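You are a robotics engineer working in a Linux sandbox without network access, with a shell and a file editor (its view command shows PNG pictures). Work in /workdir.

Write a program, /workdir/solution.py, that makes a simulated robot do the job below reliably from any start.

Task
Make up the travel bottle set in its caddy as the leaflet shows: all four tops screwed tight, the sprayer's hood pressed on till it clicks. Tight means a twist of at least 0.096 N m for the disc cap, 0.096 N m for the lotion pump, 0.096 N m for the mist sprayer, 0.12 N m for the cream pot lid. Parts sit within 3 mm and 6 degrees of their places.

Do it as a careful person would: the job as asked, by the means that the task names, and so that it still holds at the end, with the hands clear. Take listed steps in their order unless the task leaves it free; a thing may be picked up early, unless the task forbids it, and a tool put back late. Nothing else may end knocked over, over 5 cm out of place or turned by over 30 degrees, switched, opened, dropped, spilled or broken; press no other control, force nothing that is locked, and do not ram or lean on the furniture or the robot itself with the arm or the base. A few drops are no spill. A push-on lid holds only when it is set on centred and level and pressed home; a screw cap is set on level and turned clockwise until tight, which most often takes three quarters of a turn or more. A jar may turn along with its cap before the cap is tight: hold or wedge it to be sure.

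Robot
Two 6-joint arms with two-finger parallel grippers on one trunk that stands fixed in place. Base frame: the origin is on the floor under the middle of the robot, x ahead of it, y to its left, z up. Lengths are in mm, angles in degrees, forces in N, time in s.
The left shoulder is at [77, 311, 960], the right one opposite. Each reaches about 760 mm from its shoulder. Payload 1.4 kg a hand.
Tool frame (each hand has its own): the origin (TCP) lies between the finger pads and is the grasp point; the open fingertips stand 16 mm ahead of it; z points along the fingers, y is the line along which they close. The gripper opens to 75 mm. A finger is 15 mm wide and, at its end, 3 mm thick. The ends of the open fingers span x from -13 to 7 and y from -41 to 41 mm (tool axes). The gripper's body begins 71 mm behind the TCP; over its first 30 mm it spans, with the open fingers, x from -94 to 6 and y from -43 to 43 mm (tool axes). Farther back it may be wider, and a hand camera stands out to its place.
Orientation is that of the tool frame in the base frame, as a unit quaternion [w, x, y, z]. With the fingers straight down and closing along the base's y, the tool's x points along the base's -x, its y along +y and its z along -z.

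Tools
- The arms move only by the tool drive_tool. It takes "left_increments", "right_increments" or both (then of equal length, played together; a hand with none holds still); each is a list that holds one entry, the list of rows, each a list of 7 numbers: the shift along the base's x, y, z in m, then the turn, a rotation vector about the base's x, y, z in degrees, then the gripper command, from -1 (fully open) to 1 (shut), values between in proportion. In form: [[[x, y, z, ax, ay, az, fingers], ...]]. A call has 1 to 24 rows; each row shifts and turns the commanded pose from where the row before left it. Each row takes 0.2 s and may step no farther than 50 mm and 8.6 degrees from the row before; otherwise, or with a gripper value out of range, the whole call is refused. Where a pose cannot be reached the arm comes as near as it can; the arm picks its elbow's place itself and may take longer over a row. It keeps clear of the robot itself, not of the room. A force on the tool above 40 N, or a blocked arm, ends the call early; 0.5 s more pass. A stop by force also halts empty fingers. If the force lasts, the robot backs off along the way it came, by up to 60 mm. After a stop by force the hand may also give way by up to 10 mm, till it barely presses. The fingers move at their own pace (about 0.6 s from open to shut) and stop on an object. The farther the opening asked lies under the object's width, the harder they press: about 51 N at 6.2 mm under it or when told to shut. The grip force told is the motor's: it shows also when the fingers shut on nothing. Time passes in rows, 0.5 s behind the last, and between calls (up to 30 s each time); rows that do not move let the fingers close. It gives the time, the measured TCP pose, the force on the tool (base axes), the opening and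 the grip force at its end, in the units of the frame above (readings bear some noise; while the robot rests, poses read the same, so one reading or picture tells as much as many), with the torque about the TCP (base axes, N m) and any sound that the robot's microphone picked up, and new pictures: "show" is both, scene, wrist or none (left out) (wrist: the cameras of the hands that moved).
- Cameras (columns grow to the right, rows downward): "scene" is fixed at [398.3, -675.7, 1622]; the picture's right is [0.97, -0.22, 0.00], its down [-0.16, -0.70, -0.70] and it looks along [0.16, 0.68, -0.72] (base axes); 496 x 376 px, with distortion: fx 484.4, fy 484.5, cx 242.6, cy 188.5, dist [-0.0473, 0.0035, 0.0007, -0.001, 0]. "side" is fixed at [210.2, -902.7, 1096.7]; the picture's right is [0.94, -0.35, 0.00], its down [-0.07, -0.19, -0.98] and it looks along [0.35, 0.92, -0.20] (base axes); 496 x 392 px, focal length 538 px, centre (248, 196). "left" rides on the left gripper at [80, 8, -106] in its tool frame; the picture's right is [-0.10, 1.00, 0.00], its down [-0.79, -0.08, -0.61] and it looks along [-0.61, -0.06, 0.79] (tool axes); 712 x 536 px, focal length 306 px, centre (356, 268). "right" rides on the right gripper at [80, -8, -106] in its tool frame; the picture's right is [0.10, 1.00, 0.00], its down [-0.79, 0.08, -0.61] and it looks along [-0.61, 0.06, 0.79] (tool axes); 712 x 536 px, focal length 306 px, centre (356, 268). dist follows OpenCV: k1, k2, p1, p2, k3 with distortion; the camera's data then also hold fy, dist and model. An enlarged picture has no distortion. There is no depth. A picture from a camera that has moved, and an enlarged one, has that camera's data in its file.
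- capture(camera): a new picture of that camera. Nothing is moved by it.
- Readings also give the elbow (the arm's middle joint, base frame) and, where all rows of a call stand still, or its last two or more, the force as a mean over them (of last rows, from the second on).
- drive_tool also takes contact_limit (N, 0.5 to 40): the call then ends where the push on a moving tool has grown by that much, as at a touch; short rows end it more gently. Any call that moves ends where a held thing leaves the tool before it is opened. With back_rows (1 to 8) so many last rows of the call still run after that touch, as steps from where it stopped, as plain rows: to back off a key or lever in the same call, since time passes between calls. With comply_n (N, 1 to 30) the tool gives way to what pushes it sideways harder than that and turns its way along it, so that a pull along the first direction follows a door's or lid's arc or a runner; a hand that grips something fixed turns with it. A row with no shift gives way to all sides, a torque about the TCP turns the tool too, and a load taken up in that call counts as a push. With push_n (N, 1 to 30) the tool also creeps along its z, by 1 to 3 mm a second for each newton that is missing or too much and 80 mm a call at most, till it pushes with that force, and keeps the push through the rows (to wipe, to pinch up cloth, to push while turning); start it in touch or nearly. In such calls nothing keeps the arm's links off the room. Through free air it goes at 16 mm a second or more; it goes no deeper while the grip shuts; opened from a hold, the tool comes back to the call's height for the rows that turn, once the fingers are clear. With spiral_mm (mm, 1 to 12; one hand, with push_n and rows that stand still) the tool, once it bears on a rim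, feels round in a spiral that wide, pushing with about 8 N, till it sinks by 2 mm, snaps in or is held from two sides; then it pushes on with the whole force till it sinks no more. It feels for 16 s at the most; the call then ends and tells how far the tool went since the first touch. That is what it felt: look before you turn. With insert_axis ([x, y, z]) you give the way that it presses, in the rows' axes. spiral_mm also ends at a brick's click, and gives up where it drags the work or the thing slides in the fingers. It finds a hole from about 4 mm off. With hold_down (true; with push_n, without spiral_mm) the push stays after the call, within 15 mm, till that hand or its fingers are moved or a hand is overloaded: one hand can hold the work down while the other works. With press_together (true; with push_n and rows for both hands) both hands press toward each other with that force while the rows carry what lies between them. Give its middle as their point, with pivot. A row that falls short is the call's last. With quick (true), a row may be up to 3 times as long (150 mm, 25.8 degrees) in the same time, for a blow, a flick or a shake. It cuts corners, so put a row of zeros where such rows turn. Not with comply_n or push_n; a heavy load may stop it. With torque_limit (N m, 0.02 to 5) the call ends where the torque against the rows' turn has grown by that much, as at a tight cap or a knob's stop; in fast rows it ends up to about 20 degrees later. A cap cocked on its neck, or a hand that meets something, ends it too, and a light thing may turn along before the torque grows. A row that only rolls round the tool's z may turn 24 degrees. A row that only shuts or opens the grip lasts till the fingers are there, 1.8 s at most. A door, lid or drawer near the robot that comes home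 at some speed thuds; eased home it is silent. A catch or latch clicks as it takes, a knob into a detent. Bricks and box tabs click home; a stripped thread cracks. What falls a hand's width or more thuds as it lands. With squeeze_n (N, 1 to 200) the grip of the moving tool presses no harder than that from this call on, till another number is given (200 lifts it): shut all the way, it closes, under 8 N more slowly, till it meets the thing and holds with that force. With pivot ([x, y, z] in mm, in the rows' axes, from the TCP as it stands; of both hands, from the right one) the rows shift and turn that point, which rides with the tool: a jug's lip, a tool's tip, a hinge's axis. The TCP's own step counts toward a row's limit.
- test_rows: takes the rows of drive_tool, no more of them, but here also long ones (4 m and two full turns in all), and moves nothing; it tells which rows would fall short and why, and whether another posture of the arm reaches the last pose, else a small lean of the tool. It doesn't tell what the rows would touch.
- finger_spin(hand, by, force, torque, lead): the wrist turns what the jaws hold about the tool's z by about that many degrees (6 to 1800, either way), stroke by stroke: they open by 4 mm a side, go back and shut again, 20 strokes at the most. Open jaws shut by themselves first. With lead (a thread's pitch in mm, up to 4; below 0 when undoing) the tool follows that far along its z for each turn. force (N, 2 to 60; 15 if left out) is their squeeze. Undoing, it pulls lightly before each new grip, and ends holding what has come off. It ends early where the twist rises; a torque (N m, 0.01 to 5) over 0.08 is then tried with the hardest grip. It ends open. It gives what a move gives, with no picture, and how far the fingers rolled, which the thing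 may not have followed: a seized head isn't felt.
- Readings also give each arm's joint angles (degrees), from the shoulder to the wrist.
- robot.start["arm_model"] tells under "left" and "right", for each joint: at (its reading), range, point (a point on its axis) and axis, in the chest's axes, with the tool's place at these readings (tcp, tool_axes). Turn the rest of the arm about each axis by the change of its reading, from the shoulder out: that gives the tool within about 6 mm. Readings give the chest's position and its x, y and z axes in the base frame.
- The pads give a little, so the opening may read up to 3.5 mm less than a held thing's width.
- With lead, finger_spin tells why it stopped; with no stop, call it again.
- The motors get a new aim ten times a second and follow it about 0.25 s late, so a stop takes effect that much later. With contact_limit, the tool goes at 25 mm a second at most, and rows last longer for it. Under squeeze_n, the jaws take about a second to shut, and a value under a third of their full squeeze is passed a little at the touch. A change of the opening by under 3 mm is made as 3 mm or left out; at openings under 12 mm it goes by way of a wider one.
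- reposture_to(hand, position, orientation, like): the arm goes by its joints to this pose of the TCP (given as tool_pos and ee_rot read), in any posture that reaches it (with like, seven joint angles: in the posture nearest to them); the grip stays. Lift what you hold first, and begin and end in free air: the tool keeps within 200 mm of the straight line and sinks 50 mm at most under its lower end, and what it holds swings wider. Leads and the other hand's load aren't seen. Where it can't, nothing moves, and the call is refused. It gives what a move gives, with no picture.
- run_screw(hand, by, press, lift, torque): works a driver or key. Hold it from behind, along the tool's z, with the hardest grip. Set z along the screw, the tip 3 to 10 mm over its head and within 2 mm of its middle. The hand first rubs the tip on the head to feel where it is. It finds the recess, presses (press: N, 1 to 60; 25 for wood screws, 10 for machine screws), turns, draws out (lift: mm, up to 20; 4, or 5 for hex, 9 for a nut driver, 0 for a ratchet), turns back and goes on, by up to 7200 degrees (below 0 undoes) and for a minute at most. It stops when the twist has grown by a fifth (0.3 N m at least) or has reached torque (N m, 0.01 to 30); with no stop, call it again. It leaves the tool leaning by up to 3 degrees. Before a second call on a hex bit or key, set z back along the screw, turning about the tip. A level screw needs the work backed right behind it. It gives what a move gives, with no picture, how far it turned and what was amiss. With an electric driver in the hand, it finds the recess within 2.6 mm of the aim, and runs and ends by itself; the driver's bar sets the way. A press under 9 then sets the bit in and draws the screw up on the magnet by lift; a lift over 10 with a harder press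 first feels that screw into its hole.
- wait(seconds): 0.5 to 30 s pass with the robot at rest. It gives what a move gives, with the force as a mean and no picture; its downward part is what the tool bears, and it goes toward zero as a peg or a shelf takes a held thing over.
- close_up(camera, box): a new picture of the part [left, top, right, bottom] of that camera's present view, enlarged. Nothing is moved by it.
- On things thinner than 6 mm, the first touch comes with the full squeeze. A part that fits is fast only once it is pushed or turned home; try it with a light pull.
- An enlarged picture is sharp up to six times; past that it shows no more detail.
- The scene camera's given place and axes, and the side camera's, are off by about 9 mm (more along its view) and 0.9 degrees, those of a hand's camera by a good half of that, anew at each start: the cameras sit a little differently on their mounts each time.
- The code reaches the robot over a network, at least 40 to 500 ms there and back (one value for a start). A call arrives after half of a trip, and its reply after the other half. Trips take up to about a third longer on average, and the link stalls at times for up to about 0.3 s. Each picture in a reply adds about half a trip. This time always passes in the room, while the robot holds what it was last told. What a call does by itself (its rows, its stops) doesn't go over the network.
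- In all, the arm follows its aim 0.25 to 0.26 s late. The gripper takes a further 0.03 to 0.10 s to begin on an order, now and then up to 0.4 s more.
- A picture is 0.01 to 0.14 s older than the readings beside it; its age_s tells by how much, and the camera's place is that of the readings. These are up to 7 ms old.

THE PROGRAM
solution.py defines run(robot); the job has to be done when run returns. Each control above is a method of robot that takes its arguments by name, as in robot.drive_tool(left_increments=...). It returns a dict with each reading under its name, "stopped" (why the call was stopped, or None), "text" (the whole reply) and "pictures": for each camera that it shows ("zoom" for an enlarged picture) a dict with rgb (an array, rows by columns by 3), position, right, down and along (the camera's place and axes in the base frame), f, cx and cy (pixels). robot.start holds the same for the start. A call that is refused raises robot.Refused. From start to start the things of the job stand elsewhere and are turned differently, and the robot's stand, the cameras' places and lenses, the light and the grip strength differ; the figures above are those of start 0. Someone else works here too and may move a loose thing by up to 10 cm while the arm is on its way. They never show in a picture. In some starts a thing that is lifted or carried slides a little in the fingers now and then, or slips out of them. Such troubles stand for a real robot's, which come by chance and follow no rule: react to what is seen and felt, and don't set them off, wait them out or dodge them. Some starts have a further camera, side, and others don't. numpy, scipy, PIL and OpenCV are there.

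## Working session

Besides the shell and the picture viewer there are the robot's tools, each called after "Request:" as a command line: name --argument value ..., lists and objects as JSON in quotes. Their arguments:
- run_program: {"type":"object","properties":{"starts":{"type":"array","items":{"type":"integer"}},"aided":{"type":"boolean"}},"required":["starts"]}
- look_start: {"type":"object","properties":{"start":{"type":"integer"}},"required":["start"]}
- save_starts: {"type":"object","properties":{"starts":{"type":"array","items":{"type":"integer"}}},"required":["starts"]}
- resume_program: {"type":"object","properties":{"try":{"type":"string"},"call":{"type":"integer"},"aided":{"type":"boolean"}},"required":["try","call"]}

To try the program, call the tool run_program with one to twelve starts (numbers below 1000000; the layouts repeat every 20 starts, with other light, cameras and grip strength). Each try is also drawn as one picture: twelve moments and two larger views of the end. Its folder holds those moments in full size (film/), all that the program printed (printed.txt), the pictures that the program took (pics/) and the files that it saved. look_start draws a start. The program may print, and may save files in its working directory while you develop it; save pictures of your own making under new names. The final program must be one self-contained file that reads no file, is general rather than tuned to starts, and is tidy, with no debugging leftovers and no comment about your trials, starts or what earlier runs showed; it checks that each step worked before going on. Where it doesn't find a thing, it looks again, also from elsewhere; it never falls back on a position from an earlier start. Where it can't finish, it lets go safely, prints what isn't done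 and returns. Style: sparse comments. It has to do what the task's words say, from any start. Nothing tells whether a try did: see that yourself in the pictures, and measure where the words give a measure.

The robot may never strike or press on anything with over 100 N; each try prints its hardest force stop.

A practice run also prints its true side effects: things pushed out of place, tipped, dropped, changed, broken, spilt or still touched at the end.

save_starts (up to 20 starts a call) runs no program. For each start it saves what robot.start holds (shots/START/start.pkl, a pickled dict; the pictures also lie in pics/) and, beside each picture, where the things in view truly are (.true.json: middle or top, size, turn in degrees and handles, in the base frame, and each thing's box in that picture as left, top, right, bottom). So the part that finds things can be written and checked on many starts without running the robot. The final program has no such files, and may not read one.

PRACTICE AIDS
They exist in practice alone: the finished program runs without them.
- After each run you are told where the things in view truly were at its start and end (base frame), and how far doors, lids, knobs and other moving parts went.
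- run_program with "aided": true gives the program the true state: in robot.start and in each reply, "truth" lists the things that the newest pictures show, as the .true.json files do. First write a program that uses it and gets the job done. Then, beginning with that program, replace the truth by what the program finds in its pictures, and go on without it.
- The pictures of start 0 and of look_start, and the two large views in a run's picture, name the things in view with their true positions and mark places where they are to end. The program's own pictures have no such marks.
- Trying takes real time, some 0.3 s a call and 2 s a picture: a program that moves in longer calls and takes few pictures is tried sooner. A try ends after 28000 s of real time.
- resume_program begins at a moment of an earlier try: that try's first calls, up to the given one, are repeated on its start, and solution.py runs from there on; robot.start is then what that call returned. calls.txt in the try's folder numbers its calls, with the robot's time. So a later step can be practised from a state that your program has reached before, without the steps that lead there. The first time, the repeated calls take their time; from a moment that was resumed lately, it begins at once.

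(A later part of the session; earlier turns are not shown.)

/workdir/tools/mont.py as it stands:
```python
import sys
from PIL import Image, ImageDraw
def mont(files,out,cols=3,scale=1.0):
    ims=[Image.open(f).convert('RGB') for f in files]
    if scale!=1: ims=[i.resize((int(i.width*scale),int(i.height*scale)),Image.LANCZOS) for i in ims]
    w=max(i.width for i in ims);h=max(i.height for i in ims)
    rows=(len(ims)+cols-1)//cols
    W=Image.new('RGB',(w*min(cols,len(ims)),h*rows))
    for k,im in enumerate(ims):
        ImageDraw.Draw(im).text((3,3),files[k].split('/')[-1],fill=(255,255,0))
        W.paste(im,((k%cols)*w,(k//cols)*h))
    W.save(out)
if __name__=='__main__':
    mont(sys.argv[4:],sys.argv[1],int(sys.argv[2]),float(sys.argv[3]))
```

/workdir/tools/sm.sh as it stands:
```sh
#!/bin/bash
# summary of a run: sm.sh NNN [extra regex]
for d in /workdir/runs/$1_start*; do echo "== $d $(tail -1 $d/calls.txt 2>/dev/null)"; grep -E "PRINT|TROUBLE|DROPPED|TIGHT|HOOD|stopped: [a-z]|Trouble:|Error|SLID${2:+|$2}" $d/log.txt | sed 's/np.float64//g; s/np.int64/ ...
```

Request:
run_program --starts '[0,1,2,5,6,8]' --aided true

```text
start 0: the program ran to its end; ended at 2548 s after 1430 calls; force stops 0; side effects: none; picture: runs/021_start0/film.png
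truly, at the start (base frame, mm): green refill bottle middle [500.0, 235.0, 792.0], turned -90.0 degrees; orange refill bottle middle [500.0, 160.0, 792.0], turned -90.0 degrees; blue refill bottle middle [500.0, 85.0, 792.0], turned -90.0 degrees; pink cream pot middle [500.0, 5.0, 773.0], turned -90.0 degrees; disc cap middle [490.0, -75.0, 760.0], turned -90.0 degrees; lotion pump middle [656.0, -110.0, 803.0], turned -90.0 degrees; mist sprayer middle [660.0, -185.0, 802.0], turned -90.0 degrees; sprayer hood middle [555.0, -185.0, 761.0], turned 180.0 degrees; cream pot lid middle [480.0, -160.0, 756.0], turned -90.0 degrees; hair towel middle [576.0, 576.0, 763.0], its own corners [[556.0, 567.0, 745.0], [682.0, 479.0, 748.0], [667.0, 660.0, 745.0], [465.0, 712.0, 745.0]], 33% lying open
truly, at the end (base frame, mm): green refill bottle middle [686.0, 206.0, 798.0], turned -113.0 degrees; orange refill bottle middle [661.0, 147.0, 798.0], turned -113.0 degrees; blue refill bottle middle [636.0, 88.0, 798.0], turned -113.0 degrees; pink cream pot middle [609.0, 27.0, 779.0], turned -115.0 degrees; disc cap middle [686.0, 206.0, 843.0], turned -59.0 degrees; lotion pump middle [658.0, 144.0, 820.0], turned -47.0 degrees; mist sprayer middle [636.0, 88.0, 819.0], turned -72.0 degrees; sprayer hood middle [636.0, 88.0, 861.0], turned -137.0 degrees; cream pot lid middle [609.0, 27.0, 803.0], turned -76.0 degrees; hair towel middle [576.0, 576.0, 763.0], its own corners [[556.0, 567.0, 745.0], [682.0, 479.0, 748.0], [667.0, 660.0, 745.0], [465.0, 712.0, 745.0]], 33% lying open
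The set is made up.

start 1: the program ran to its end; ended at 406 s after 215 calls; force stops 1, the hardest at 40 N; side effects: none; picture: runs/021_start1/film.png
truly, at the start (base frame, mm): green refill bottle middle [500.0, 235.0, 792.0], turned -90.0 degrees; orange refill bottle middle [500.0, 160.0, 792.0], turned -90.0 degrees; blue refill bottle middle [500.0, 85.0, 792.0], turned -90.0 degrees; pink cream pot middle [500.0, 5.0, 773.0], turned -90.0 degrees; disc cap middle [490.0, -75.0, 760.0], turned -90.0 degrees; lotion pump middle [656.0, -110.0, 803.0], turned -90.0 degrees; mist sprayer middle [660.0, -185.0, 802.0], turned -90.0 degrees; sprayer hood middle [555.0, -185.0, 761.0], turned 180.0 degrees; cream pot lid middle [480.0, -160.0, 756.0], turned -90.0 degrees; grey work board middle [575.0, 25.0, 777.0], turned -90.0 degrees; bottle caddy middle [655.0, 110.0, 765.0], turned -90.0 degrees
truly, at the end (base frame, mm): green refill bottle middle [652.0, 207.0, 798.0], turned -91.0 degrees; orange refill bottle middle [651.0, 142.0, 798.0], turned -91.0 degrees; blue refill bottle middle [650.0, 78.0, 798.0], turned -90.0 degrees; pink cream pot middle [650.0, 13.0, 779.0], turned -91.0 degrees; disc cap middle [652.0, 207.0, 848.0], turned -157.0 degrees; lotion pump middle [657.0, -110.0, 803.0], turned -90.0 degrees; mist sprayer middle [660.0, -185.0, 802.0], turned -90.0 degrees; sprayer hood middle [555.0, -185.0, 761.0], turned 180.0 degrees; cream pot lid middle [480.0, -160.0, 756.0], turned -90.0 degrees; bottle caddy middle [650.0, 111.0, 765.0], turned -91.0 degrees; grey work board middle [575.0, 25.0, 777.0], turned -90.0 degrees; bottle leaflet middle [895.0, 158.0, 873.0], turned -79.0 degrees; hair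 towel middle [576.0, 576.0, 763.0], its own corners [[556.0, 567.0, 745.0], [682.0, 479.0, 748.0], [667.0, 660.0, 745.0], [465.0, 712.0, 745.0]], 33% lying open; green work board middle [770.0, 55.0, 454.0], turned -90.0 degrees
Stopped: no clear way for the left arm.
The left hand is not clear: no clear way for the left arm.
Not done: disc, pump, sprayer, hood, lid.

start 2: the program ran to its end; ended at 645 s after 401 calls; force stops 0; side effects: none; picture: runs/021_start2/film.png
truly, at the start (base frame, mm): green refill bottle middle [500.0, 235.0, 792.0], turned -90.0 degrees; orange refill bottle middle [500.0, 160.0, 792.0], turned -90.0 degrees; blue refill bottle middle [500.0, 85.0, 792.0], turned -90.0 degrees; pink cream pot middle [500.0, 5.0, 773.0], turned -90.0 degrees; disc cap middle [490.0, -75.0, 760.0], turned -90.0 degrees; lotion pump middle [656.0, -110.0, 803.0], turned -90.0 degrees; mist sprayer middle [660.0, -185.0, 802.0], turned -90.0 degrees; sprayer hood middle [555.0, -185.0, 761.0], turned 180.0 degrees; cream pot lid middle [480.0, -160.0, 756.0], turned -90.0 degrees; hair towel middle [576.0, 576.0, 763.0], its own corners [[556.0, 567.0, 745.0], [682.0, 479.0, 748.0], [667.0, 660.0, 745.0], [465.0, 712.0, 745.0]], 33% lying open
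truly, at the end (base frame, mm): green refill bottle middle [651.0, 206.0, 798.0], turned -95.0 degrees; orange refill bottle middle [646.0, 142.0, 798.0], turned -98.0 degrees; blue refill bottle middle [639.0, 78.0, 798.0], turned -96.0 degrees; pink cream pot middle [634.0, 13.0, 779.0], turned -95.0 degrees; disc cap middle [651.0, 206.0, 843.0], turned -47.0 degrees; lotion pump middle [644.0, 145.0, 825.0], turned -161.0 degrees; mist sprayer middle [660.0, -185.0, 802.0], turned -90.0 degrees; sprayer hood middle [555.0, -185.0, 761.0], turned 180.0 degrees; cream pot lid middle [480.0, -160.0, 756.0], turned -90.0 degrees; bottle caddy middle [642.0, 110.0, 765.0], turned -95.0 degrees; grey work board middle [575.0, 25.0, 777.0], turned -90.0 degrees; bottle leaflet middle [900.0, 32.0, 873.0], turned -101.0 degrees; hair towel middle [576.0, 576.0, 763.0], its own corners [[556.0, 567.0, 745.0], [682.0, 479.0, 748.0], [667.0, 660.0, 745.0], [465.0, 712.0, 745.0]], 33% lying open
Stopped: no clear way for the left arm.
The left hand is not clear: no clear way for the left arm.
Not done: pump, sprayer, hood, lid.

start 5: the program ran to its end; ended at 1971 s after 1096 calls; force stops 0; side effects: none; picture: runs/021_start5/film.png
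truly, at the start (base frame, mm): green refill bottle middle [500.0, 235.0, 792.0], turned -90.0 degrees; orange refill bottle middle [500.0, 160.0, 792.0], turned -90.0 degrees; blue refill bottle middle [500.0, 85.0, 792.0], turned -90.0 degrees; pink cream pot middle [500.0, 5.0, 773.0], turned -90.0 degrees; disc cap middle [490.0, -75.0, 760.0], turned -90.0 degrees; lotion pump middle [656.0, -110.0, 803.0], turned -90.0 degrees; mist sprayer middle [660.0, -185.0, 802.0], turned -90.0 degrees; sprayer hood middle [555.0, -185.0, 761.0], turned 180.0 degrees; cream pot lid middle [480.0, -160.0, 756.0], turned -90.0 degrees; grey work board middle [575.0, 25.0, 777.0], turned -90.0 degrees; bottle caddy middle [655.0, 110.0, 765.0], turned -90.0 degrees
truly, at the end (base frame, mm): green refill bottle middle [661.0, 207.0, 798.0], turned -105.0 degrees; orange refill bottle middle [645.0, 144.0, 798.0], turned -104.0 degrees; blue refill bottle middle [630.0, 82.0, 798.0], turned -104.0 degrees; pink cream pot middle [613.0, 18.0, 779.0], turned -107.0 degrees; disc cap middle [661.0, 207.0, 843.0], turned -61.0 degrees; lotion pump middle [643.0, 142.0, 820.0], turned -35.0 degrees; mist sprayer middle [630.0, 82.0, 819.0], turned -52.0 degrees; sprayer hood middle [630.0, 82.0, 861.0], turned -134.0 degrees; cream pot lid middle [613.0, 18.0, 803.0], turned -78.0 degrees; hair towel middle [576.0, 576.0, 763.0], its own corners [[556.0, 567.0, 745.0], [682.0, 479.0, 748.0], [667.0, 660.0, 745.0], [465.0, 712.0, 745.0]], 33% lying open; bottle caddy middle [638.0, 113.0, 765.0], turned -105.0 degrees
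The set is made up.

start 6: the program ran to its end; ended at 1136 s after 677 calls; force stops 0; side effects: none; picture: runs/021_start6/film.png
truly, at the start (base frame, mm): green refill bottle middle [500.0, 235.0, 792.0], turned -90.0 degrees; orange refill bottle middle [500.0, 160.0, 792.0], turned -90.0 degrees; blue refill bottle middle [500.0, 85.0, 792.0], turned -90.0 degrees; pink cream pot middle [500.0, 5.0, 773.0], turned -90.0 degrees; disc cap middle [490.0, -75.0, 760.0], turned -90.0 degrees; lotion pump middle [656.0, -110.0, 803.0], turned -90.0 degrees; mist sprayer middle [660.0, -185.0, 802.0], turned -90.0 degrees; sprayer hood middle [555.0, -185.0, 761.0], turned 180.0 degrees; cream pot lid middle [480.0, -160.0, 756.0], turned -90.0 degrees; bottle caddy middle [655.0, 110.0, 765.0], turned -90.0 degrees; grey work board middle [575.0, 25.0, 777.0], turned -90.0 degrees
truly, at the end (base frame, mm): green refill bottle middle [653.0, 211.0, 798.0], turned -98.0 degrees; orange refill bottle middle [645.0, 148.0, 798.0], turned -101.0 degrees; blue refill bottle middle [636.0, 85.0, 798.0], turned -99.0 degrees; pink cream pot middle [627.0, 19.0, 779.0], turned -98.0 degrees; disc cap middle [653.0, 211.0, 843.0], turned -52.0 degrees; lotion pump middle [643.0, 145.0, 820.0], turned -44.0 degrees; mist sprayer middle [636.0, 85.0, 825.0], turned -98.0 degrees; sprayer hood middle [555.0, -185.0, 761.0], turned 180.0 degrees; cream pot lid middle [480.0, -160.0, 756.0], turned -90.0 degrees; hair towel middle [576.0, 576.0, 763.0], its own corners [[556.0, 567.0, 745.0], [682.0, 479.0, 748.0], [667.0, 660.0, 745.0], [465.0, 712.0, 745.0]], 33% lying open; bottle caddy middle [640.0, 116.0, 765.0], turned -98.0 degrees
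Stopped: row 1 steps farther than a row can; nothing moved.
Not done: sprayer, hood, lid.

start 8: the program ran to its end; ended at 1351 s after 863 calls; force stops 0; side effects: none; picture: runs/021_start8/film.png
truly, at the start (base frame, mm): green refill bottle middle [500.0, 235.0, 792.0], turned -90.0 degrees; orange refill bottle middle [500.0, 160.0, 792.0], turned -90.0 degrees; blue refill bottle middle [500.0, 85.0, 792.0], turned -90.0 degrees; pink cream pot middle [500.0, 5.0, 773.0], turned -90.0 degrees; disc cap middle [490.0, -75.0, 760.0], turned -90.0 degrees; lotion pump middle [656.0, -110.0, 803.0], turned -90.0 degrees; mist sprayer middle [660.0, -185.0, 802.0], turned -90.0 degrees; sprayer hood middle [555.0, -185.0, 761.0], turned 180.0 degrees; cream pot lid middle [480.0, -160.0, 756.0], turned -90.0 degrees; hair towel middle [576.0, 576.0, 763.0], its own corners [[556.0, 567.0, 745.0], [682.0, 479.0, 748.0], [667.0, 660.0, 745.0], [465.0, 712.0, 745.0]], 33% lying open
truly, at the end (base frame, mm): green refill bottle middle [649.0, 210.0, 798.0], turned -98.0 degrees; orange refill bottle middle [641.0, 146.0, 798.0], turned -97.0 degrees; blue refill bottle middle [632.0, 82.0, 798.0], turned -98.0 degrees; pink cream pot middle [623.0, 17.0, 779.0], turned -100.0 degrees; disc cap middle [649.0, 210.0, 843.0], turned -43.0 degrees; lotion pump middle [639.0, 143.0, 820.0], turned -32.0 degrees; mist sprayer middle [632.0, 82.0, 819.0], turned -52.0 degrees; sprayer hood middle [632.0, 82.0, 861.0], turned -160.0 degrees; cream pot lid middle [623.0, 17.0, 809.0], turned -107.0 degrees; hair towel middle [576.0, 576.0, 763.0], its own corners [[556.0, 567.0, 745.0], [682.0, 479.0, 748.0], [667.0, 660.0, 745.0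], [465.0, 712.0, 745.0]], 33% lying open; bottle caddy middle [636.0, 114.0, 765.0], turned -98.0 degrees
Stopped: row 1 steps farther than a row can; nothing moved.
Not done: lid.
```

```bash
cd /workdir; tools/sm.sh 021 "PLAN|SWING|PRESS|landed|poor look"
```

```text
== /workdir/runs/021_start0 1430 2547.9 s drive_tool
PLAN green left ((-0.30224135304572997), 50) caddy [ 0. 96.  6.]
   landed green 0.3 0
PLAN orange left ((-0.23275127713856136), 50) caddy [ 0. 32.  6.]
   landed orange 0.4 0
PLAN blue left ((-0.51172583742634), 50) caddy [  0. -32.   6.]
   landed blue 0.4 0
PLAN pot left ((-34.34564372630531), 50) caddy [  0. -98.   6.]
TROUBLE pot the fingers did not close on the pot
PLAN pot left ((-31.9689810811868), 50) caddy [  0. -98.   6.]
  #181 drive_tool stopped: stopped in row 4 (left hand): the held thing left the tool; the commanded pose is now the measured one {'stopped in row 4 (left hand)': 'the held thing left the to
TROUBLE pot the left arm was stopped: stopped in row 4 (left hand): the held thing left the tool; the commanded pose is now the measured one
DROPPED pot
PLAN pot left ((-12.826210296897152), 50) caddy [  0. -98.   6.]
   landed pot 0.6 0
PLAN disc left ((0), 50) green [ 0.   0.  82.8]
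TROUBLE disc the disc is not where it was
PLAN disc left ((0), 50) green [ 0.   0.  82.8]
   landed disc -0.9 0
SWING left 50 -68 48
TIGHT disc True 740.0 height 76.7 caddy [640.12 109.09 725.03] -7.046768501014313
PLAN pump left ((-16), 70) orange [ 0.   0.  82.8]
   landed pump -0.6 0
SWING left 62 -76 44
TIGHT pump True 737.5 height 76.9 caddy [635.05 112.29 725.04] -11.496858767201752
PLAN sprayer right ((0), 56) blue [ 0.   0.  82.8]
SLID sprayer [-0.81  0.07 -1.34  0.05 -1.95  0.14]
   landed sprayer -0.8 0
PLAN sprayer right ((0), 56) blue [ 0.   0.  82.8]
SLID sprayer [-0.29  0.07 -0.54  0.16 -5.03  0.24]
   landed sprayer -0.2 0
PLAN sprayer right ((0), 56) blue [ 0.   0.  82.8]
SLID sprayer [ 0.57  0.06 -1.88 -0.49 -2.41 -0.33]
   landed sprayer 0.6 0
PLAN sprayer right ((0), 56) blue [ 0.   0.  82.8]
SLID sprayer [-1.25  0.   -0.4  -0.61 -5.36  0.48]
   landed sprayer 59.5 0
SLID sprayer [ 0.86 -0.03 -0.9  -0.29  2.7   0.7 ]
   landed sprayer 1.2 0
PLAN sprayer right ((0), 56) blue [ 0.   0.  82.8]
SLID sprayer [ 5.57 -0.02  1.5   0.2  -3.19 -0.4 ]
   landed sprayer -0.4 0
PLAN sprayer right ((0), 56) blue [ 0.   0.  82.8]
SLID sprayer [-2.81 -0.01 -1.39 -0.08 -1.75 -0.42]
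   landed sprayer 57.0 0
   landed sprayer -1.6 0
SWING left 50 -76 32
TROUBLE sprayer no clear way for the left arm
SWING left 50 -76 32
TIGHT sprayer True 715.0 height 76.8 caddy [639.27 112.27 725.04] -17.443241933889794
PLAN hood right ((0), 56) sprayer [ 0.   0.  18.4]
   landed hood -0.5 0
PRESS left [(-20), 38]
HOOD [ 0.12 -0.02 17.02] 0.35557924211531156
PLAN lid left ((0), 50) pot [ 0.  0. 45.]
   landed lid 2.8 0
SWING right 50 -12 76
TIGHT lid True 745.0 height 40.9 caddy [644.07 111.9  725.05] -23.549822570379625
PRINT The set is made up.
== /workdir/runs/021_start1 215 405.8 s drive_tool
PLAN green left ((0.2582041145116847), 50) caddy [ 0. 96.  6.]
   landed green 0.4 0
PLAN orange left ((-0.33657980760444417), 50) caddy [ 0. 32.  6.]
   landed orange -0.2 0
PLAN blue left ((-0.4021067049280518), 50) caddy [  0. -32.   6.]
   landed blue -0.0 0
PLAN pot left ((-0.3816254444518563), 50) caddy [  0. -98.   6.]
   landed pot 0.8 0
PLAN disc left ((0), 50) green [ 0.   0.  82.8]
   landed disc 2.8 0
SWING left 50 -68 52
      poor look 0.36
      poor look 0.34
  #211 drive_tool stopped: stopped in row 3 (left hand): the force on the tool passed its limit at 40 N (the readings are from after the stop); the commanded pose is now the measured one {'l
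TROUBLE disc the left arm was stopped: stopped in row 3 (left hand): the force on the tool passed its limit at 40 N (the readings are from after the stop); the commanded pose is now the meas
PRINT Stopped: no clear way for the left arm.
PRINT The left hand is not clear: no clear way for the left arm.
PRINT Not done: disc, pump, sprayer, hood, lid.
== /workdir/runs/021_start2 401 644.8 s drive_tool
PLAN green left ((0.9927826559589832), 50) caddy [ 0. 96.  6.]
   landed green 0.2 0
PLAN orange left ((0.4761531878730665), 50) caddy [ 0. 32.  6.]
   landed orange -0.6 0
PLAN blue left ((0.36601411405887774), 50) caddy [  0. -32.   6.]
   landed blue 1.0 0
PLAN pot left ((0.411811509634866), 50) caddy [  0. -98.   6.]
   landed pot -0.9 0
PLAN disc left ((0), 50) green [ 0.   0.  82.8]
   landed disc -1.7 0
SWING left 50 -64 48
TIGHT disc True 740.0 height 76.8 caddy [625.08 121.9  746.38] -5.24410365682225
PLAN pump left ((-8), 70) orange [ 0.   0.  82.8]
   landed pump 58.1 0
   landed pump 3.1 0
SWING left 62 -76 48
TROUBLE pump no clear way for the left arm
PRINT Stopped: no clear way for the left arm.
PRINT The left hand is not clear: no clear way for the left arm.
PRINT Not done: pump, sprayer, hood, lid.
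== /workdir/runs/021_start5 1096 1971.2 s drive_tool
PLAN green left ((1.1421453577708007), 50) caddy [ 0. 96.  6.]
   landed green -0.0 0
PLAN orange left ((0.4734428018896182), 50) caddy [ 0. 32.  6.]
   landed orange -0.4 0
PLAN blue left ((0.4467758497004013), 50) caddy [  0. -32.   6.]
   landed blue 0.6 0
PLAN pot left ((0.500686331465424), 50) caddy [  0. -98.   6.]
   landed pot 4.0 0
   landed pot 2.0 0
PLAN disc left ((0), 50) green [ 0.   0.  82.8]
   landed disc -0.5 0
SWING left 50 -64 48
TIGHT disc True 742.5 height 76.9 caddy [617.43 112.4  778.46] -4.8422223124525665
PLAN pump left ((-16), 70) orange [ 0.   0.  82.8]
   landed pump 0.2 0
SWING left 62 -76 44
TIGHT pump True 737.5 height 76.8 caddy [613.55 114.   778.46] -8.365370871432006
PLAN sprayer right ((0), 56) blue [ 0.   0.  82.8]
   landed sprayer 56.1 0
SLID sprayer [-0.78  0.02 -0.64  0.07 -2.3  -0.09]
   landed sprayer 1.2 0
PLAN sprayer right ((0), 56) blue [ 0.   0.  82.8]
   landed sprayer 0.2 0
SWING left 50 -72 32
TIGHT sprayer True 742.5 height 76.9 caddy [610.91 115.15 778.46] -10.110913410298217
PLAN hood right ((0), 56) sprayer [ 0.   0.  18.4]
   landed hood -1.4 0
PRESS left [(-20), 38]
HOOD [ 0.12 -0.02 16.96] 0.10029780989229009
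PLAN lid left ((0), 50) pot [ 0.  0. 45.]
   landed lid 1.4 0
SWING right 56 -20 80
TIGHT lid True 740.0 height 40.8 caddy [612.86 115.08 778.45] -14.03063658113275
PRINT The set is made up.
== /workdir/runs/021_start6 676 1136.2 s drive_tool
PLAN green left ((-0.6574230143588409), 50) caddy [ 0. 96.  6.]
   landed green 0.1 0
PLAN orange left ((-0.6677257553392266), 50) caddy [ 0. 32.  6.]
SLID orange [ 3.52 -0.04  3.61 -0.49 -6.35 -0.24]
   landed orange -0.3 0
PLAN blue left ((-0.6578424719176752), 50) caddy [  0. -32.   6.]
   landed blue -0.1 0
PLAN pot left ((-0.6767756837434149), 50) caddy [  0. -98.   6.]
   landed pot -0.7 0
PLAN disc left ((0), 50) green [ 0.   0.  82.8]
   landed disc 3.9 0
   landed disc -1.6 0
SWING left 50 -68 48
TIGHT disc True 745.0 height 76.8 caddy [675.97 129.39 760.35] -7.970604438796283
PLAN pump left ((-8), 70) orange [ 0.   0.  82.8]
   landed pump 59.1 0
   landed pump 2.5 0
SWING left 62 -76 44
TIGHT pump True 767.5 height 76.9 caddy [659.14 134.   760.34] -8.770986590475523
PLAN sprayer right ((8), 70) blue [ 0.   0.  82.8]
   landed sprayer -1.2 0
SWING left 50 -76 32
PRINT Stopped: row 1 steps farther than a row can; nothing moved.
PRINT Not done: sprayer, hood, lid.
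== /workdir/runs/021_start8 862 1350.7 s drive_tool
PLAN green left ((1.9982206066844839), 50) caddy [ 0. 96.  6.]
   landed green 0.1 0
PLAN orange left ((1.7786535933269292), 50) caddy [ 0. 32.  6.]
   landed orange 4.1 0
SLID orange [ 2.96 -0.07  1.09  0.07  0.54  0.03]
   landed orange -0.3 0
PLAN blue left ((1.9274862315108763), 50) caddy [  0. -32.   6.]
SLID blue [ 2.51  0.    4.03 -0.49 -8.22 -0.1 ]
   landed blue -0.1 0
PLAN pot left ((1.852148586448017), 50) caddy [  0. -98.   6.]
   landed pot -0.4 0
PLAN disc left ((0), 50) green [ 0.   0.  82.8]
   landed disc -1.0 0
SWING left 50 -64 48
TIGHT disc True 742.5 height 76.8 caddy [649.28  93.75 755.8 ] -2.2064894509490087
PLAN pump left ((-16), 70) orange [ 0.   0.  82.8]
   landed pump -0.3 0
SWING left 62 -76 48
TIGHT pump True 737.5 height 76.8 caddy [646.86  95.18 755.81] -3.9697507705265016
PLAN sprayer right ((0), 56) blue [ 0.   0.  82.8]
SLID sprayer [-0.36  0.1  -2.   -0.22 -1.44  0.31]
   landed sprayer 0.0 0
SWING left 50 -72 32
TIGHT sprayer True 750.0 height 76.8 caddy [644.9   95.85 755.81] -5.528562615092267
PLAN hood right ((0), 50) board [-85.  25.   0.]
   landed hood -1.6 0
PLAN hood left ((0), 50) sprayer [ 0.   0.  18.4]
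   landed hood 0.7 0
PRESS left [(-24), 38]
HOOD [ 0.11  0.   17.  ] 0.13527283001221085
PLAN lid left ((0), 50) pot [ 0.  0. 45.]
   landed lid 2.4 0
SWING right 50 -12 80
PRINT Stopped: row 1 steps farther than a row can; nothing moved.
PRINT Not done: lid.
```

```bash
cd /workdir && for s in 0 5 6 8; do echo == $s; grep -B9 TIGHT runs/021_start$s/log.txt >/dev/null; grep -E "^   stroke|^   height|TIGHT" runs/021_start$s/log.txt | grep -B5 TIGHT | grep -v "^--" | sed 's/   */ /g; s/ 0\./ ./g; s/-0\./-./g' | cut -c1-230; done
```

```text
== 0
 stroke disc 117.5 [ . . .06 -.06 -.01 .01 -.02 .01 -.01 .01] base .04 24.9
 height 76.7 yaw 65 caddy [647.02 105.2 725.03] -1.1
 stroke disc 32.5 [0. .02 .15 .11 .12 .13 .28 .32] base .04 24.9
 height 76.5 yaw 33 caddy [642.01 107.4 725.03] -5.1
 stroke disc 5.0 [0.2 .27] base .04 24.9
TIGHT disc True 740.0 height 76.7 caddy [640.12 109.09 725.03] -7.046768501014313
 stroke pump 122.5 [ . .01 .02 -.02 .02 -.01 .02 . .02 .04] base .03 24.9
 height 77.6 yaw 166 caddy [640.31 109.83 725.04] -7.5
 stroke pump 105.0 [ .04 -.04 -.01 .04 -.01 . .06 .09 .12 .11 .19 .3 ] base .03 24.9
 height 76.8 yaw 65 caddy [637.66 111.37 725.04] -9.5
 stroke pump 5.0 [0.2 .3] base .03 24.5
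TIGHT pump True 737.5 height 76.9 caddy [635.05 112.29 725.04] -11.496858767201752
 stroke sprayer 77.5 [ . -.01 -.01 -.01 .03 .02 .03] base .03 25.1
 height 76.9 yaw 47 caddy [635.43 111.84 725.05] -12.0
 stroke sprayer 25.0 [-.01 .05 .15 .24 .33] base .03 24.5
 height 76.9 yaw 22 caddy [637.82 111.24 725.04] -14.4
 stroke sprayer 5.0 [0.34 .32] base .03 24.9
TIGHT sprayer True 715.0 height 76.8 caddy [639.27 112.27 725.04] -17.443241933889794
 stroke lid 92.5 [ . -.01 .01 -.01 . .01 . -.03] base .04 41.2
 height 41.0 yaw 67 caddy [640.14 113.18 725.04] -17.7
 stroke lid 35.0 [-.03 .01 .15 .18 .15 .15 .15 .21 .28] base .04 41.2
 height 40.7 yaw 33 caddy [640.87 112.65 725.05] -19.4
 stroke lid 7.5 [0.06 .29 .26] base .04 40.9
TIGHT lid True 745.0 height 40.9 caddy [644.07 111.9 725.05] -23.549822570379625
== 5
 stroke disc 115.0 [ .01 -.03 -.01 . -.01 .01 -.03 .03 -.02 .01] base .04 25.0
 height 77.6 yaw 79 caddy [625.71 112.72 778.46] -.5
 stroke disc 52.5 [-.02 -.02 .03 .1 .08 .11 .11 .16 .15 .25 .3 ] base .04 24.8
 height 77.1 yaw 27 caddy [623.38 112.45 778.46] -1.8
 stroke disc 5.0 [0.28 .25] base .04 24.8
TIGHT disc True 742.5 height 76.9 caddy [617.43 112.4 778.46] -4.8422223124525665
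 stroke pump 122.5 [-.04 . .02 .03 .01 .01 -.01 -.01 .03 .01] base .04 25.0
 height 77.6 yaw 166 caddy [616.45 113.04 778.46] -5.2
 stroke pump 102.5 [-.03 -.02 . -.01 -.04 -.01 .04 .14 .14 .19 .26] base .04 24.9
 height 76.8 yaw 68 caddy [616.24 113.26 778.46] -5.5
 stroke pump 5.0 [0.3 .32] base .04 24.8
TIGHT pump True 737.5 height 76.8 caddy [613.55 114. 778.46] -8.365370871432006
 stroke sprayer 65.0 [ . -.01 .01 -.03 . .03] base .04 25.0
 height 77.0 yaw 52 caddy [612.25 114.72 778.46] -9.0
 stroke sprayer 22.5 [0.02 .09 .08 .15 .12 .16 .14 .22 .23] base .04 25.0
 height 76.8 yaw 29 caddy [612.23 115.44 778.46] -9.1
 stroke sprayer 7.5 [0.14 .23 .28] base .04 24.6
TIGHT sprayer True 742.5 height 76.9 caddy [610.91 115.15 778.46] -10.110913410298217
 stroke lid 100.0 [-.02 .04 .01 -.01 .02 -.01 . . -.01] base .04 40.8
 height 41.4 yaw 106 caddy [610.87 115.14 778.45] -10.4
 stroke lid 92.5 [ .05 .01 -.02 .01 .01 .04 .16 .16 .16 .15 .3 .44] base .04 41.2
 height 40.6 yaw 13 caddy [611.4 116.29 778.45] -12.5
 stroke lid 5.0 [0.21 .28] base .04 41.4
TIGHT lid True 740.0 height 40.8 caddy [612.86 115.08 778.45] -14.03063658113275
== 6
 stroke disc 115.0 [ .02 -.03 -.01 -.03 -.01 . .01 . . .01] base .03 24.6
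 height 76.5 yaw 60 caddy [683.32 127.41 760.37] -2.6
 stroke disc 32.5 [-.03 -.04 .09 .09 .14 .2 .18 .26] base .03 24.9
 height 76.4 yaw 27 caddy [686.41 128.03 760.36] -3.8
 stroke disc 7.5 [0.15 .21 .22] base .03 24.6
TIGHT disc True 745.0 height 76.8 caddy [675.97 129.39 760.35] -7.970604438796283
 stroke pump 112.5 [-.04 -.02 -.02 .01 .01 .02 .03 -.03 .06 .05] base .04 24.9
 height 76.8 yaw 39 caddy [665.39 132.75 760.34] -4.6
 stroke pump 25.0 [0.04 .06 .13 .22 .21] base .04 24.9
 height 76.6 yaw 13 caddy [662.04 133.86 760.34] -6.6
 stroke pump 5.0 [0.23 .28] base .04 24.6
TIGHT pump True 767.5 height 76.9 caddy [659.14 134. 760.34] -8.770986590475523
== 8
 stroke disc 115.0 [ .03 .01 . .01 . . . -.02 -.01 . ] base .03 24.6
 height 77.0 yaw 86 caddy [658.37 93.01 755.79] 1.9
 stroke disc 47.5 [0.01 .02 . .12 .12 .17 .18 .18 .25] base .03 24.9
 height 76.8 yaw 38 caddy [658.03 93.16 755.79] 1.8
 stroke disc 12.5 [0.16 .14 .17 .24 .23] base .03 24.6
TIGHT disc True 742.5 height 76.8 caddy [649.28 93.75 755.8 ] -2.2064894509490087
 stroke pump 125.0 [-.05 -.02 . . . -.02 -.02 -.04 .02 .12] base .04 24.9
 height 76.8 yaw 71 caddy [648.98 94.59 755.81] -2.3
 stroke pump 12.5 [-.01 .17 .19 .16 .26] base .04 24.9
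 height 76.7 yaw 64 caddy [647.33 95.34 755.81] -3.7
 stroke pump 5.0 [0.19 .31] base .04 24.6
TIGHT pump True 737.5 height 76.8 caddy [646.86 95.18 755.81] -3.9697507705265016
 stroke sprayer 102.5 [-.01 . . .04 -.01 -.01 .01 .01 -.01] base .03 24.9
 height 77.0 yaw 55 caddy [646.2 95.39 755.8 ] -4.0
 stroke sprayer 35.0 [0.04 .02 .13 .1 .18 .13 .16 .21 .22] base .03 24.9
 height 76.8 yaw 20 caddy [645.73 95.82 755.8 ] -4.5
 stroke sprayer 10.0 [0.14 .12 .24 .32] base .03 24.6
TIGHT sprayer True 750.0 height 76.8 caddy [644.9 95.85 755.81] -5.528562615092267
```

```bash
cd /workdir && echo == 6; tail -12 runs/021_start6/log.txt | cut -c1-330; echo == 2; grep -B8 -A3 TROUBLE runs/021_start2/log.txt | cut -c1-250; echo == 1; grep -B32 -A3 TROUBLE runs/021_start1/log.txt | cut -c1-250
```

```text
== 6
      sink -2.9 aim -2.9 [-0.91  0.47 -0.    0.11 -0.23  0.04] 4.5
   landed sprayer -1.2 0
STATE sprayer_on call 657
   stroke sprayer 57.5 [-0.01 -0.01 -0.01 -0.04  0.01  0.04] base 0.05 25.1
#669 t=1117 look right innov [ 2.67  0.62  4.1   0.21 -0.58  0.03] all 0.83 board:0.95/21 caddy:0.80/521[ 0.   0.5 -0.   0.   0.  -0.1] blue:0.95/100[-0.8  0.7 -0.  -0.  -0.  -0.6] sprayer:0.79/163[-0.9  0.8 -0.  -0.1 -0.  -0.6] 2.3s
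      caddy est-true [-0.7  2.9 -0.2] lean 0.1/0 yaw -8/-98.0 [748.0, 782.0]
      blue est-true [-1.5  2.7  0.3] lean 0.0/0 yaw -9/-99.0 [754.0, 843.0]
      sprayer est-true [-1.5  2.8 -0.8] lean 0.0/0 yaw -2/-98.0 [776.0, 873.0]
SWING left 50 -76 32
  #673 drive_tool stopped: None {'left hand out of reach, approached as far as the arm can': "row 5 (row 5: the arm would meet the robot's body; short by 14.0 mm and 1.0 degrees)"}
PRINT Stopped: row 1 steps farther than a row can; nothing moved.
PRINT Not done: sprayer, hood, lid.
== 2
   landed pump 3.1 0
STATE pump_on call 382
   stroke pump 127.5 [ 0.01 -0.03  0.01  0.03 -0.03 -0.03 -0.03 -0.02 -0.01 -0.02 -0.05] base 0.04 25.0
#397 t=636 look left innov [-0.75  0.24 -0.7  -0.12  0.1  -0.14] all 0.90 board:0.98/60 caddy:0.95/176[ 1.2  1.2  0.   0.  -0.  -0. ] orange:0.85/34[ 0.5  1.2  0.  -0.  -0.  -1.3] pump:0.79/151[  1.2   1.4  -0.1  -0.1  -0.  -18.6] 1.8s
      caddy est-true [ 2.2  1.5 -0.1] lean 0.0/0 yaw -6/-95.0 [748.0, 782.0]
      orange est-true [1.  1.1 0.4] lean 0.0/0 yaw -6/-98.0 [754.0, 843.0]
      pump est-true [ 3.6 -1.8 -1.3] lean 0.0/0 yaw -91/-161.0 [776.0, 873.0]
SWING left 62 -76 48
TROUBLE pump no clear way for the left arm
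PRINT Stopped: no clear way for the left arm.
PRINT The left hand is not clear: no clear way for the left arm.
PRINT Not done: pump, sprayer, hood, lid.
== 1
      caddy est-true [ 4.1 -0.5 -0.1] lean 0.1/0 yaw -0/-91.0 [748.0, 782.0]
      green est-true [ 3.1 -0.2  0.5] lean 0.1/0 yaw -1/-91.0 [754.0, 843.0]
      disc est-true [ 3.1 -0.8  0.4] lean 0.2/0 yaw 48/-41.0 [854.0, 879.0]
#176 t=328 look left innov [ 0.03  0.22 -0.14  0.05 -0.   -0.01] all 0.80 board:0.76/21 caddy:0.89/126[ 0.2 -0.2  0.   0.   0.   0.1] green:0.84/202[ 0.2 -0.1 -0.  -0.  -0.   0.1] disc:0.98/88[-0.1  0.2 -0.1  0.2 -0.1 -0. ] 0.9s
      caddy est-true [ 4.3 -0.7 -0.1] lean 0.1/0 yaw -0/-91.0 [748.0, 782.0]
      green est-true [ 3.4 -0.3  0.5] lean 0.1/0 yaw -0/-91.0 [754.0, 843.0]
      disc est-true [ 2.5 -0.8  0.1] lean 0.3/0 yaw 47/-42.0 [846.0, 871.0]
      sink -0.0 aim 4.5 [ 0.66 -0.14 -0.    0.1   0.17 -0.1 ] 0
      sink 2.1 aim 0.5 [-0.02 -0.12  0.    0.05  0.03 -0.1 ] 0
      sink -0.9 aim -3.5 [ 0.4  -0.38 -0.    0.08  0.21 -0.06] 0
      sink -0.4 aim -7.5 [ 0.88 -0.01 -0.    0.27  0.14 -0.11] 0
      sink -1.7 aim -0.4 [-0.39  0.04 -0.    0.13  0.46  0.11] 3
      sink -2.1 aim -1.7 [-0.01 -0.32 -0.    0.17  0.48  0.11] 4.5
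   landed disc 2.8 0
STATE disc_on call 184
   stroke disc 117.5 [-0.05 -0.04  0.   -0.01  0.03 -0.02 -0.02 -0.01  0.04 -0.06] base 0.04 25.4
#198 t=363 look left innov [-1.26 -0.69 -0.4  -0.07  0.08  0.05] all 0.86 board:1.00/108 caddy:0.76/401[-3.9  0.8 -0.  -0.  -0.  -0.4] green:0.97/117[-4.   1.6 -0.  -0.1 -0.  -2.8] disc:0.86/110[-4.   1.7 -0.2 -0.1 -0.  -2.8] 1.2s
      caddy est-true [ 0.4  0.  -0.1] lean 0.1/0 yaw -1/-91.0 [748.0, 782.0]
      green est-true [-0.6  0.3  0.5] lean 0.0/0 yaw -3/-93.0 [754.0, 843.0]
      disc est-true [-0.6  0.3 -0. ] lean 0.0/0 yaw -73/-159.0 [836.0, 860.0]
SWING left 50 -68 52
#202 t=375 look left innov [-0.5   0.32 -0.09  0.02 -0.01  0.  ] all 0.71 board:0.93/29 caddy:0.90/293[ 2.7 -0.9  0.   0.   0.  -0.2] green:0.96/122[ 3.1 -0.8  0.   0.   0.   0.1] orange:0.48/206 blue:0.36/149 disc:0.79/110[ 3.2 -0.9  0.1  0.   0.   
      caddy est-true [ 3.1 -0.8 -0.1] lean 0.1/0 yaw -1/-91.0 [748.0, 782.0]
      green est-true [ 2.5 -0.5  0.5] lean 0.1/0 yaw -3/-93.0 [754.0, 843.0]
      disc est-true [ 2.6 -0.6  0.1] lean 0.1/0 yaw -73/-159.0 [836.0, 860.0]
      poor look 0.36
#206 t=379 look left innov [-2.69  1.05  1.21 -0.27 -0.36  0.04] all 0.91 board:0.73/30 disc:0.90/112[-0.1 -0.3  0.2  0.  -0.   0.2] 8.8s
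      disc est-true [ 2.5 -0.9  0.3] lean 0.1/0 yaw -72/-159.0 [836.0, 860.0]
      poor look 0.34
#210 t=390 look left innov [-11.59   3.53  -9.13   0.57   1.4   -0.1 ] all 0.91 board:0.88/24 disc:0.86/102[ 0.2  0.2  0.1 -0.   0.  -0. ] 7.9s
      disc est-true [ 2.8 -0.7  0.4] lean 0.1/0 yaw -72/-159.0 [836.0, 860.0]
  #211 drive_tool stopped: stopped in row 3 (left hand): the force on the tool passed its limit at 40 N (the readings are from after the stop); the commanded pose is now the measured one {'left hand out of reach, approached as far as the arm can': "r
TROUBLE disc the left arm was stopped: stopped in row 3 (left hand): the force on the tool passed its limit at 40 N (the readings are from after the stop); the commanded pose is now the measured one
PRINT Stopped: no clear way for the left arm.
PRINT The left hand is not clear: no clear way for the left arm.
PRINT Not done: disc, pump, sprayer, hood, lid.
```

```bash
cd /workdir && python tools/mont.py /tmp/m.png 2 1 runs/021_start1/ov/{176,202,206,210}.jpg; grep -E "^fingers|^board" runs/021_start*/log.txt; grep "^#.*look" runs/021_start1/log.txt | cut -c1-90 | head -50
```

```text
runs/021_start0/log.txt:fingers left 75 0.99 [  77.18    8.03 -112.8 ]
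runs/021_start0/log.txt:fingers left 0 1.00 [  77.27    7.87 -112.72]
runs/021_start0/log.txt:fingers right 75 1.00 [  81.61   -7.24 -107.72]
runs/021_start0/log.txt:fingers right 0 1.00 [  81.7    -7.28 -107.61]
runs/021_start0/log.txt:board [570.07  20.3  725.07  -0.49] [0.78]
runs/021_start1/log.txt:fingers left 75 1.00 [  76.27    7.45 -103.71]
runs/021_start1/log.txt:fingers left 0 1.00 [  76.28    7.29 -103.78]
runs/021_start1/log.txt:fingers right 75 1.00 [  84.15   -9.72 -107.15]
runs/021_start1/log.txt:fingers right 0 1.00 [  84.24   -9.64 -107.02]
runs/021_start1/log.txt:board [565.23  36.12 752.5   -0.36] [0.73]
runs/021_start2/log.txt:fingers left 75 0.99 [  79.71   11.56 -112.75]
runs/021_start2/log.txt:fingers left 0 1.00 [  79.9    11.37 -112.52]
runs/021_start2/log.txt:fingers right 75 1.00 [  74.82   -8.26 -107.63]
runs/021_start2/log.txt:fingers right 0 1.00 [  75.07   -7.82 -107.35]
runs/021_start2/log.txt:board [557.06  36.37 746.4    0.46] [0.72]
runs/021_start5/log.txt:fingers left 75 1.00 [  77.2     4.13 -100.57]
runs/021_start5/log.txt:fingers left 0 1.00 [  77.34    4.18 -100.37]
runs/021_start5/log.txt:fingers right 75 0.99 [  81.79  -11.9  -115.66]
runs/021_start5/log.txt:fingers right 0 1.00 [  81.85  -11.83 -115.59]
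runs/021_start5/log.txt:board [550.63  27.19 778.47   0.55] [0.6]
runs/021_start6/log.txt:fingers left 75 0.99 [  78.22    8.29 -113.88]
runs/021_start6/log.txt:fingers left 0 1.00 [  78.29    7.99 -113.87]
runs/021_start6/log.txt:fingers right 75 1.00 [ 76.04  -7.13 -98.24]
runs/021_start6/log.txt:fingers right 0 1.00 [ 76.07  -7.02 -98.24]
runs/021_start6/log.txt:board [593.08  43.45 760.39  -0.6 ] [0.54]
runs/021_start8/log.txt:fingers left 75 1.00 [  82.67    6.62 -109.47]
runs/021_start8/log.txt:fingers left 0 1.00 [  82.77    6.54 -109.34]
runs/021_start8/log.txt:fingers right 75 1.00 [  80.54   -8.84 -100.16]
runs/021_start8/log.txt:fingers right 0 1.00 [ 80.73  -8.51 -99.92]
runs/021_start8/log.txt:board [587.02   4.01 755.82   2.15] [0.64]
#13 t=22 look left innov [-3.89 17.66  6.4   3.13  1.19 -6.17] all 0.92 board:0.94/226 6.3
#15 t=28 look left innov [-0.2   0.45  0.62  0.05  0.18  0.16] all 0.84 board:0.86/187 1.4
#17 t=32 look left innov [ 0.59 -1.36  0.34 -0.23 -0.13 -0.1 ] all 0.72 board:0.72/159 2.5
#20 t=42 look right innov [-9.57 14.92  9.24  2.83 -2.63 -2.31] all 0.94 board:0.96/254 7.
#22 t=49 look right innov [-2.28  0.94  0.8  -0.    0.25 -0.06] all 0.84 board:0.85/202 3.
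#24 t=53 look right innov [-1.62  0.71 -0.8  -0.1   0.01  0.15] all 0.74 board:0.75/162 2.
#28 t=94 look left innov [ 0.27 -1.15 -0.35  0.17 -0.1   0.03] all 0.88 board:1.00/46 gree
#30 t=98 look left innov [-0.11 -0.6  -0.18  0.    0.03 -0.04] all 0.88 board:1.00/53 gree
#32 t=101 look left innov [-0.28  0.15  0.32 -0.    0.03 -0.09] all 0.87 board:1.00/47 gre
#37 t=109 look left innov [ 0.08  0.27 -0.61  0.07 -0.    0.01] all 0.91 board:1.00/47 gre
#39 t=113 look left innov [ 0.21 -1.38  1.62 -0.13 -0.15 -0.06] all 0.88 board:1.00/25 cad
#42 t=117 look left innov [ 0.03  0.41 -0.04  0.06 -0.01  0.02] all 0.81 board:0.52/23 cad
#60 t=143 look left innov [-0.14  0.35  0.12  0.02 -0.04 -0.01] all 0.87 board:0.97/31 cad
#63 t=149 look left innov [ 0.3   0.22  0.07  0.12  0.04 -0.1 ] all 0.87 board:0.98/57 ora
#65 t=151 look left innov [ 0.05 -0.56 -0.23 -0.04 -0.04  0.05] all 0.88 board:1.00/60 ora
#67 t=154 look left innov [-0.14  0.07 -0.11 -0.02  0.02 -0.06] all 0.88 board:1.00/45 ora
#73 t=164 look left innov [ 0.02 -0.13 -0.23  0.05  0.07  0.02] all 0.87 board:0.98/48 ora
#75 t=168 look left innov [-0.08 -0.1   0.28  0.01 -0.03 -0.02] all 0.88 board:0.93/27 cad
#77 t=170 look left innov [ 0.05  0.21  0.33  0.02 -0.05  0.02] all 0.86 board:0.92/26 cad
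#96 t=198 look left innov [-0.1   0.37 -0.38  0.1   0.08 -0.01] all 0.89 board:0.97/38 cad
#99 t=204 look left innov [ 0.33 -0.23  0.07  0.    0.01 -0.06] all 0.87 board:1.00/58 blu
#101 t=206 look left innov [ 0.26  0.26 -0.09  0.04  0.03  0.05] all 0.86 board:1.00/57 bl
#103 t=209 look left innov [ 0.05 -0.09  0.23 -0.04  0.02 -0.  ] all 0.91 board:1.00/39 bl
#106 t=214 look left innov [-0.01  0.32 -0.95  0.01  0.05  0.02] all 0.86 board:1.00/43 bl
#108 t=219 look left innov [-0.18  0.04  0.58  0.01 -0.05 -0.03] all 0.87 board:1.00/22 ca
#110 t=221 look left innov [ 0.04  0.3  -0.52  0.02  0.    0.01] all 0.84 board:1.00/21 ca
#129 t=248 look left innov [ 0.04  0.27 -0.51  0.05  0.01  0.  ] all 0.89 board:0.96/23 ca
#132 t=254 look left innov [ 0.28 -0.38  0.14  0.08  0.04 -0.06] all 0.91 board:1.00/64 po
#134 t=257 look left innov [ 0.1   0.4   0.19  0.01  0.15 -0.02] all 0.90 board:0.88/26 po
#138 t=264 look left innov [ 0.07  0.19 -1.18  0.07  0.06  0.02] all 0.92 board:1.00/25 po
#140 t=268 look left innov [-0.34  0.18 -0.25  0.02  0.04 -0.02] all 0.83 board:1.00/17 ca
#143 t=272 look left innov [ 0.03  0.13 -0.13 -0.    0.03  0.02] all 0.83 board:0.94/18 ca
#161 t=298 look left innov [ 0.53  0.1  -0.41  0.11 -0.01  0.04] all 0.89 board:1.00/16 ca
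#164 t=305 look left innov [ 0.17  0.07  0.43 -0.04  0.02 -0.03] all 0.90 board:0.82/88 di
#166 t=308 look left innov [ 0.06  0.44  0.23 -0.05  0.07  0.02] all 0.89 board:0.26/38 di
#170 t=315 look left innov [-0.07  0.45 -0.59  0.05 -0.02  0.01] all 0.90 board:0.76/38 di
#173 t=324 look left innov [ 0.25  0.24 -0.6   0.06  0.03  0.01] all 0.87 board:0.78/18 ca
#176 t=328 look left innov [ 0.03  0.22 -0.14  0.05 -0.   -0.01] all 0.80 board:0.76/21 ca
#198 t=363 look left innov [-1.26 -0.69 -0.4  -0.07  0.08  0.05] all 0.86 board:1.00/108 c
#202 t=375 look left innov [-0.5   0.32 -0.09  0.02 -0.01  0.  ] all 0.71 board:0.93/29 ca
#206 t=379 look left innov [-2.69  1.05  1.21 -0.27 -0.36  0.04] all 0.91 board:0.73/30 di
#210 t=390 look left innov [-11.59   3.53  -9.13   0.57   1.4   -0.1 ] all 0.91 board:0.88
```

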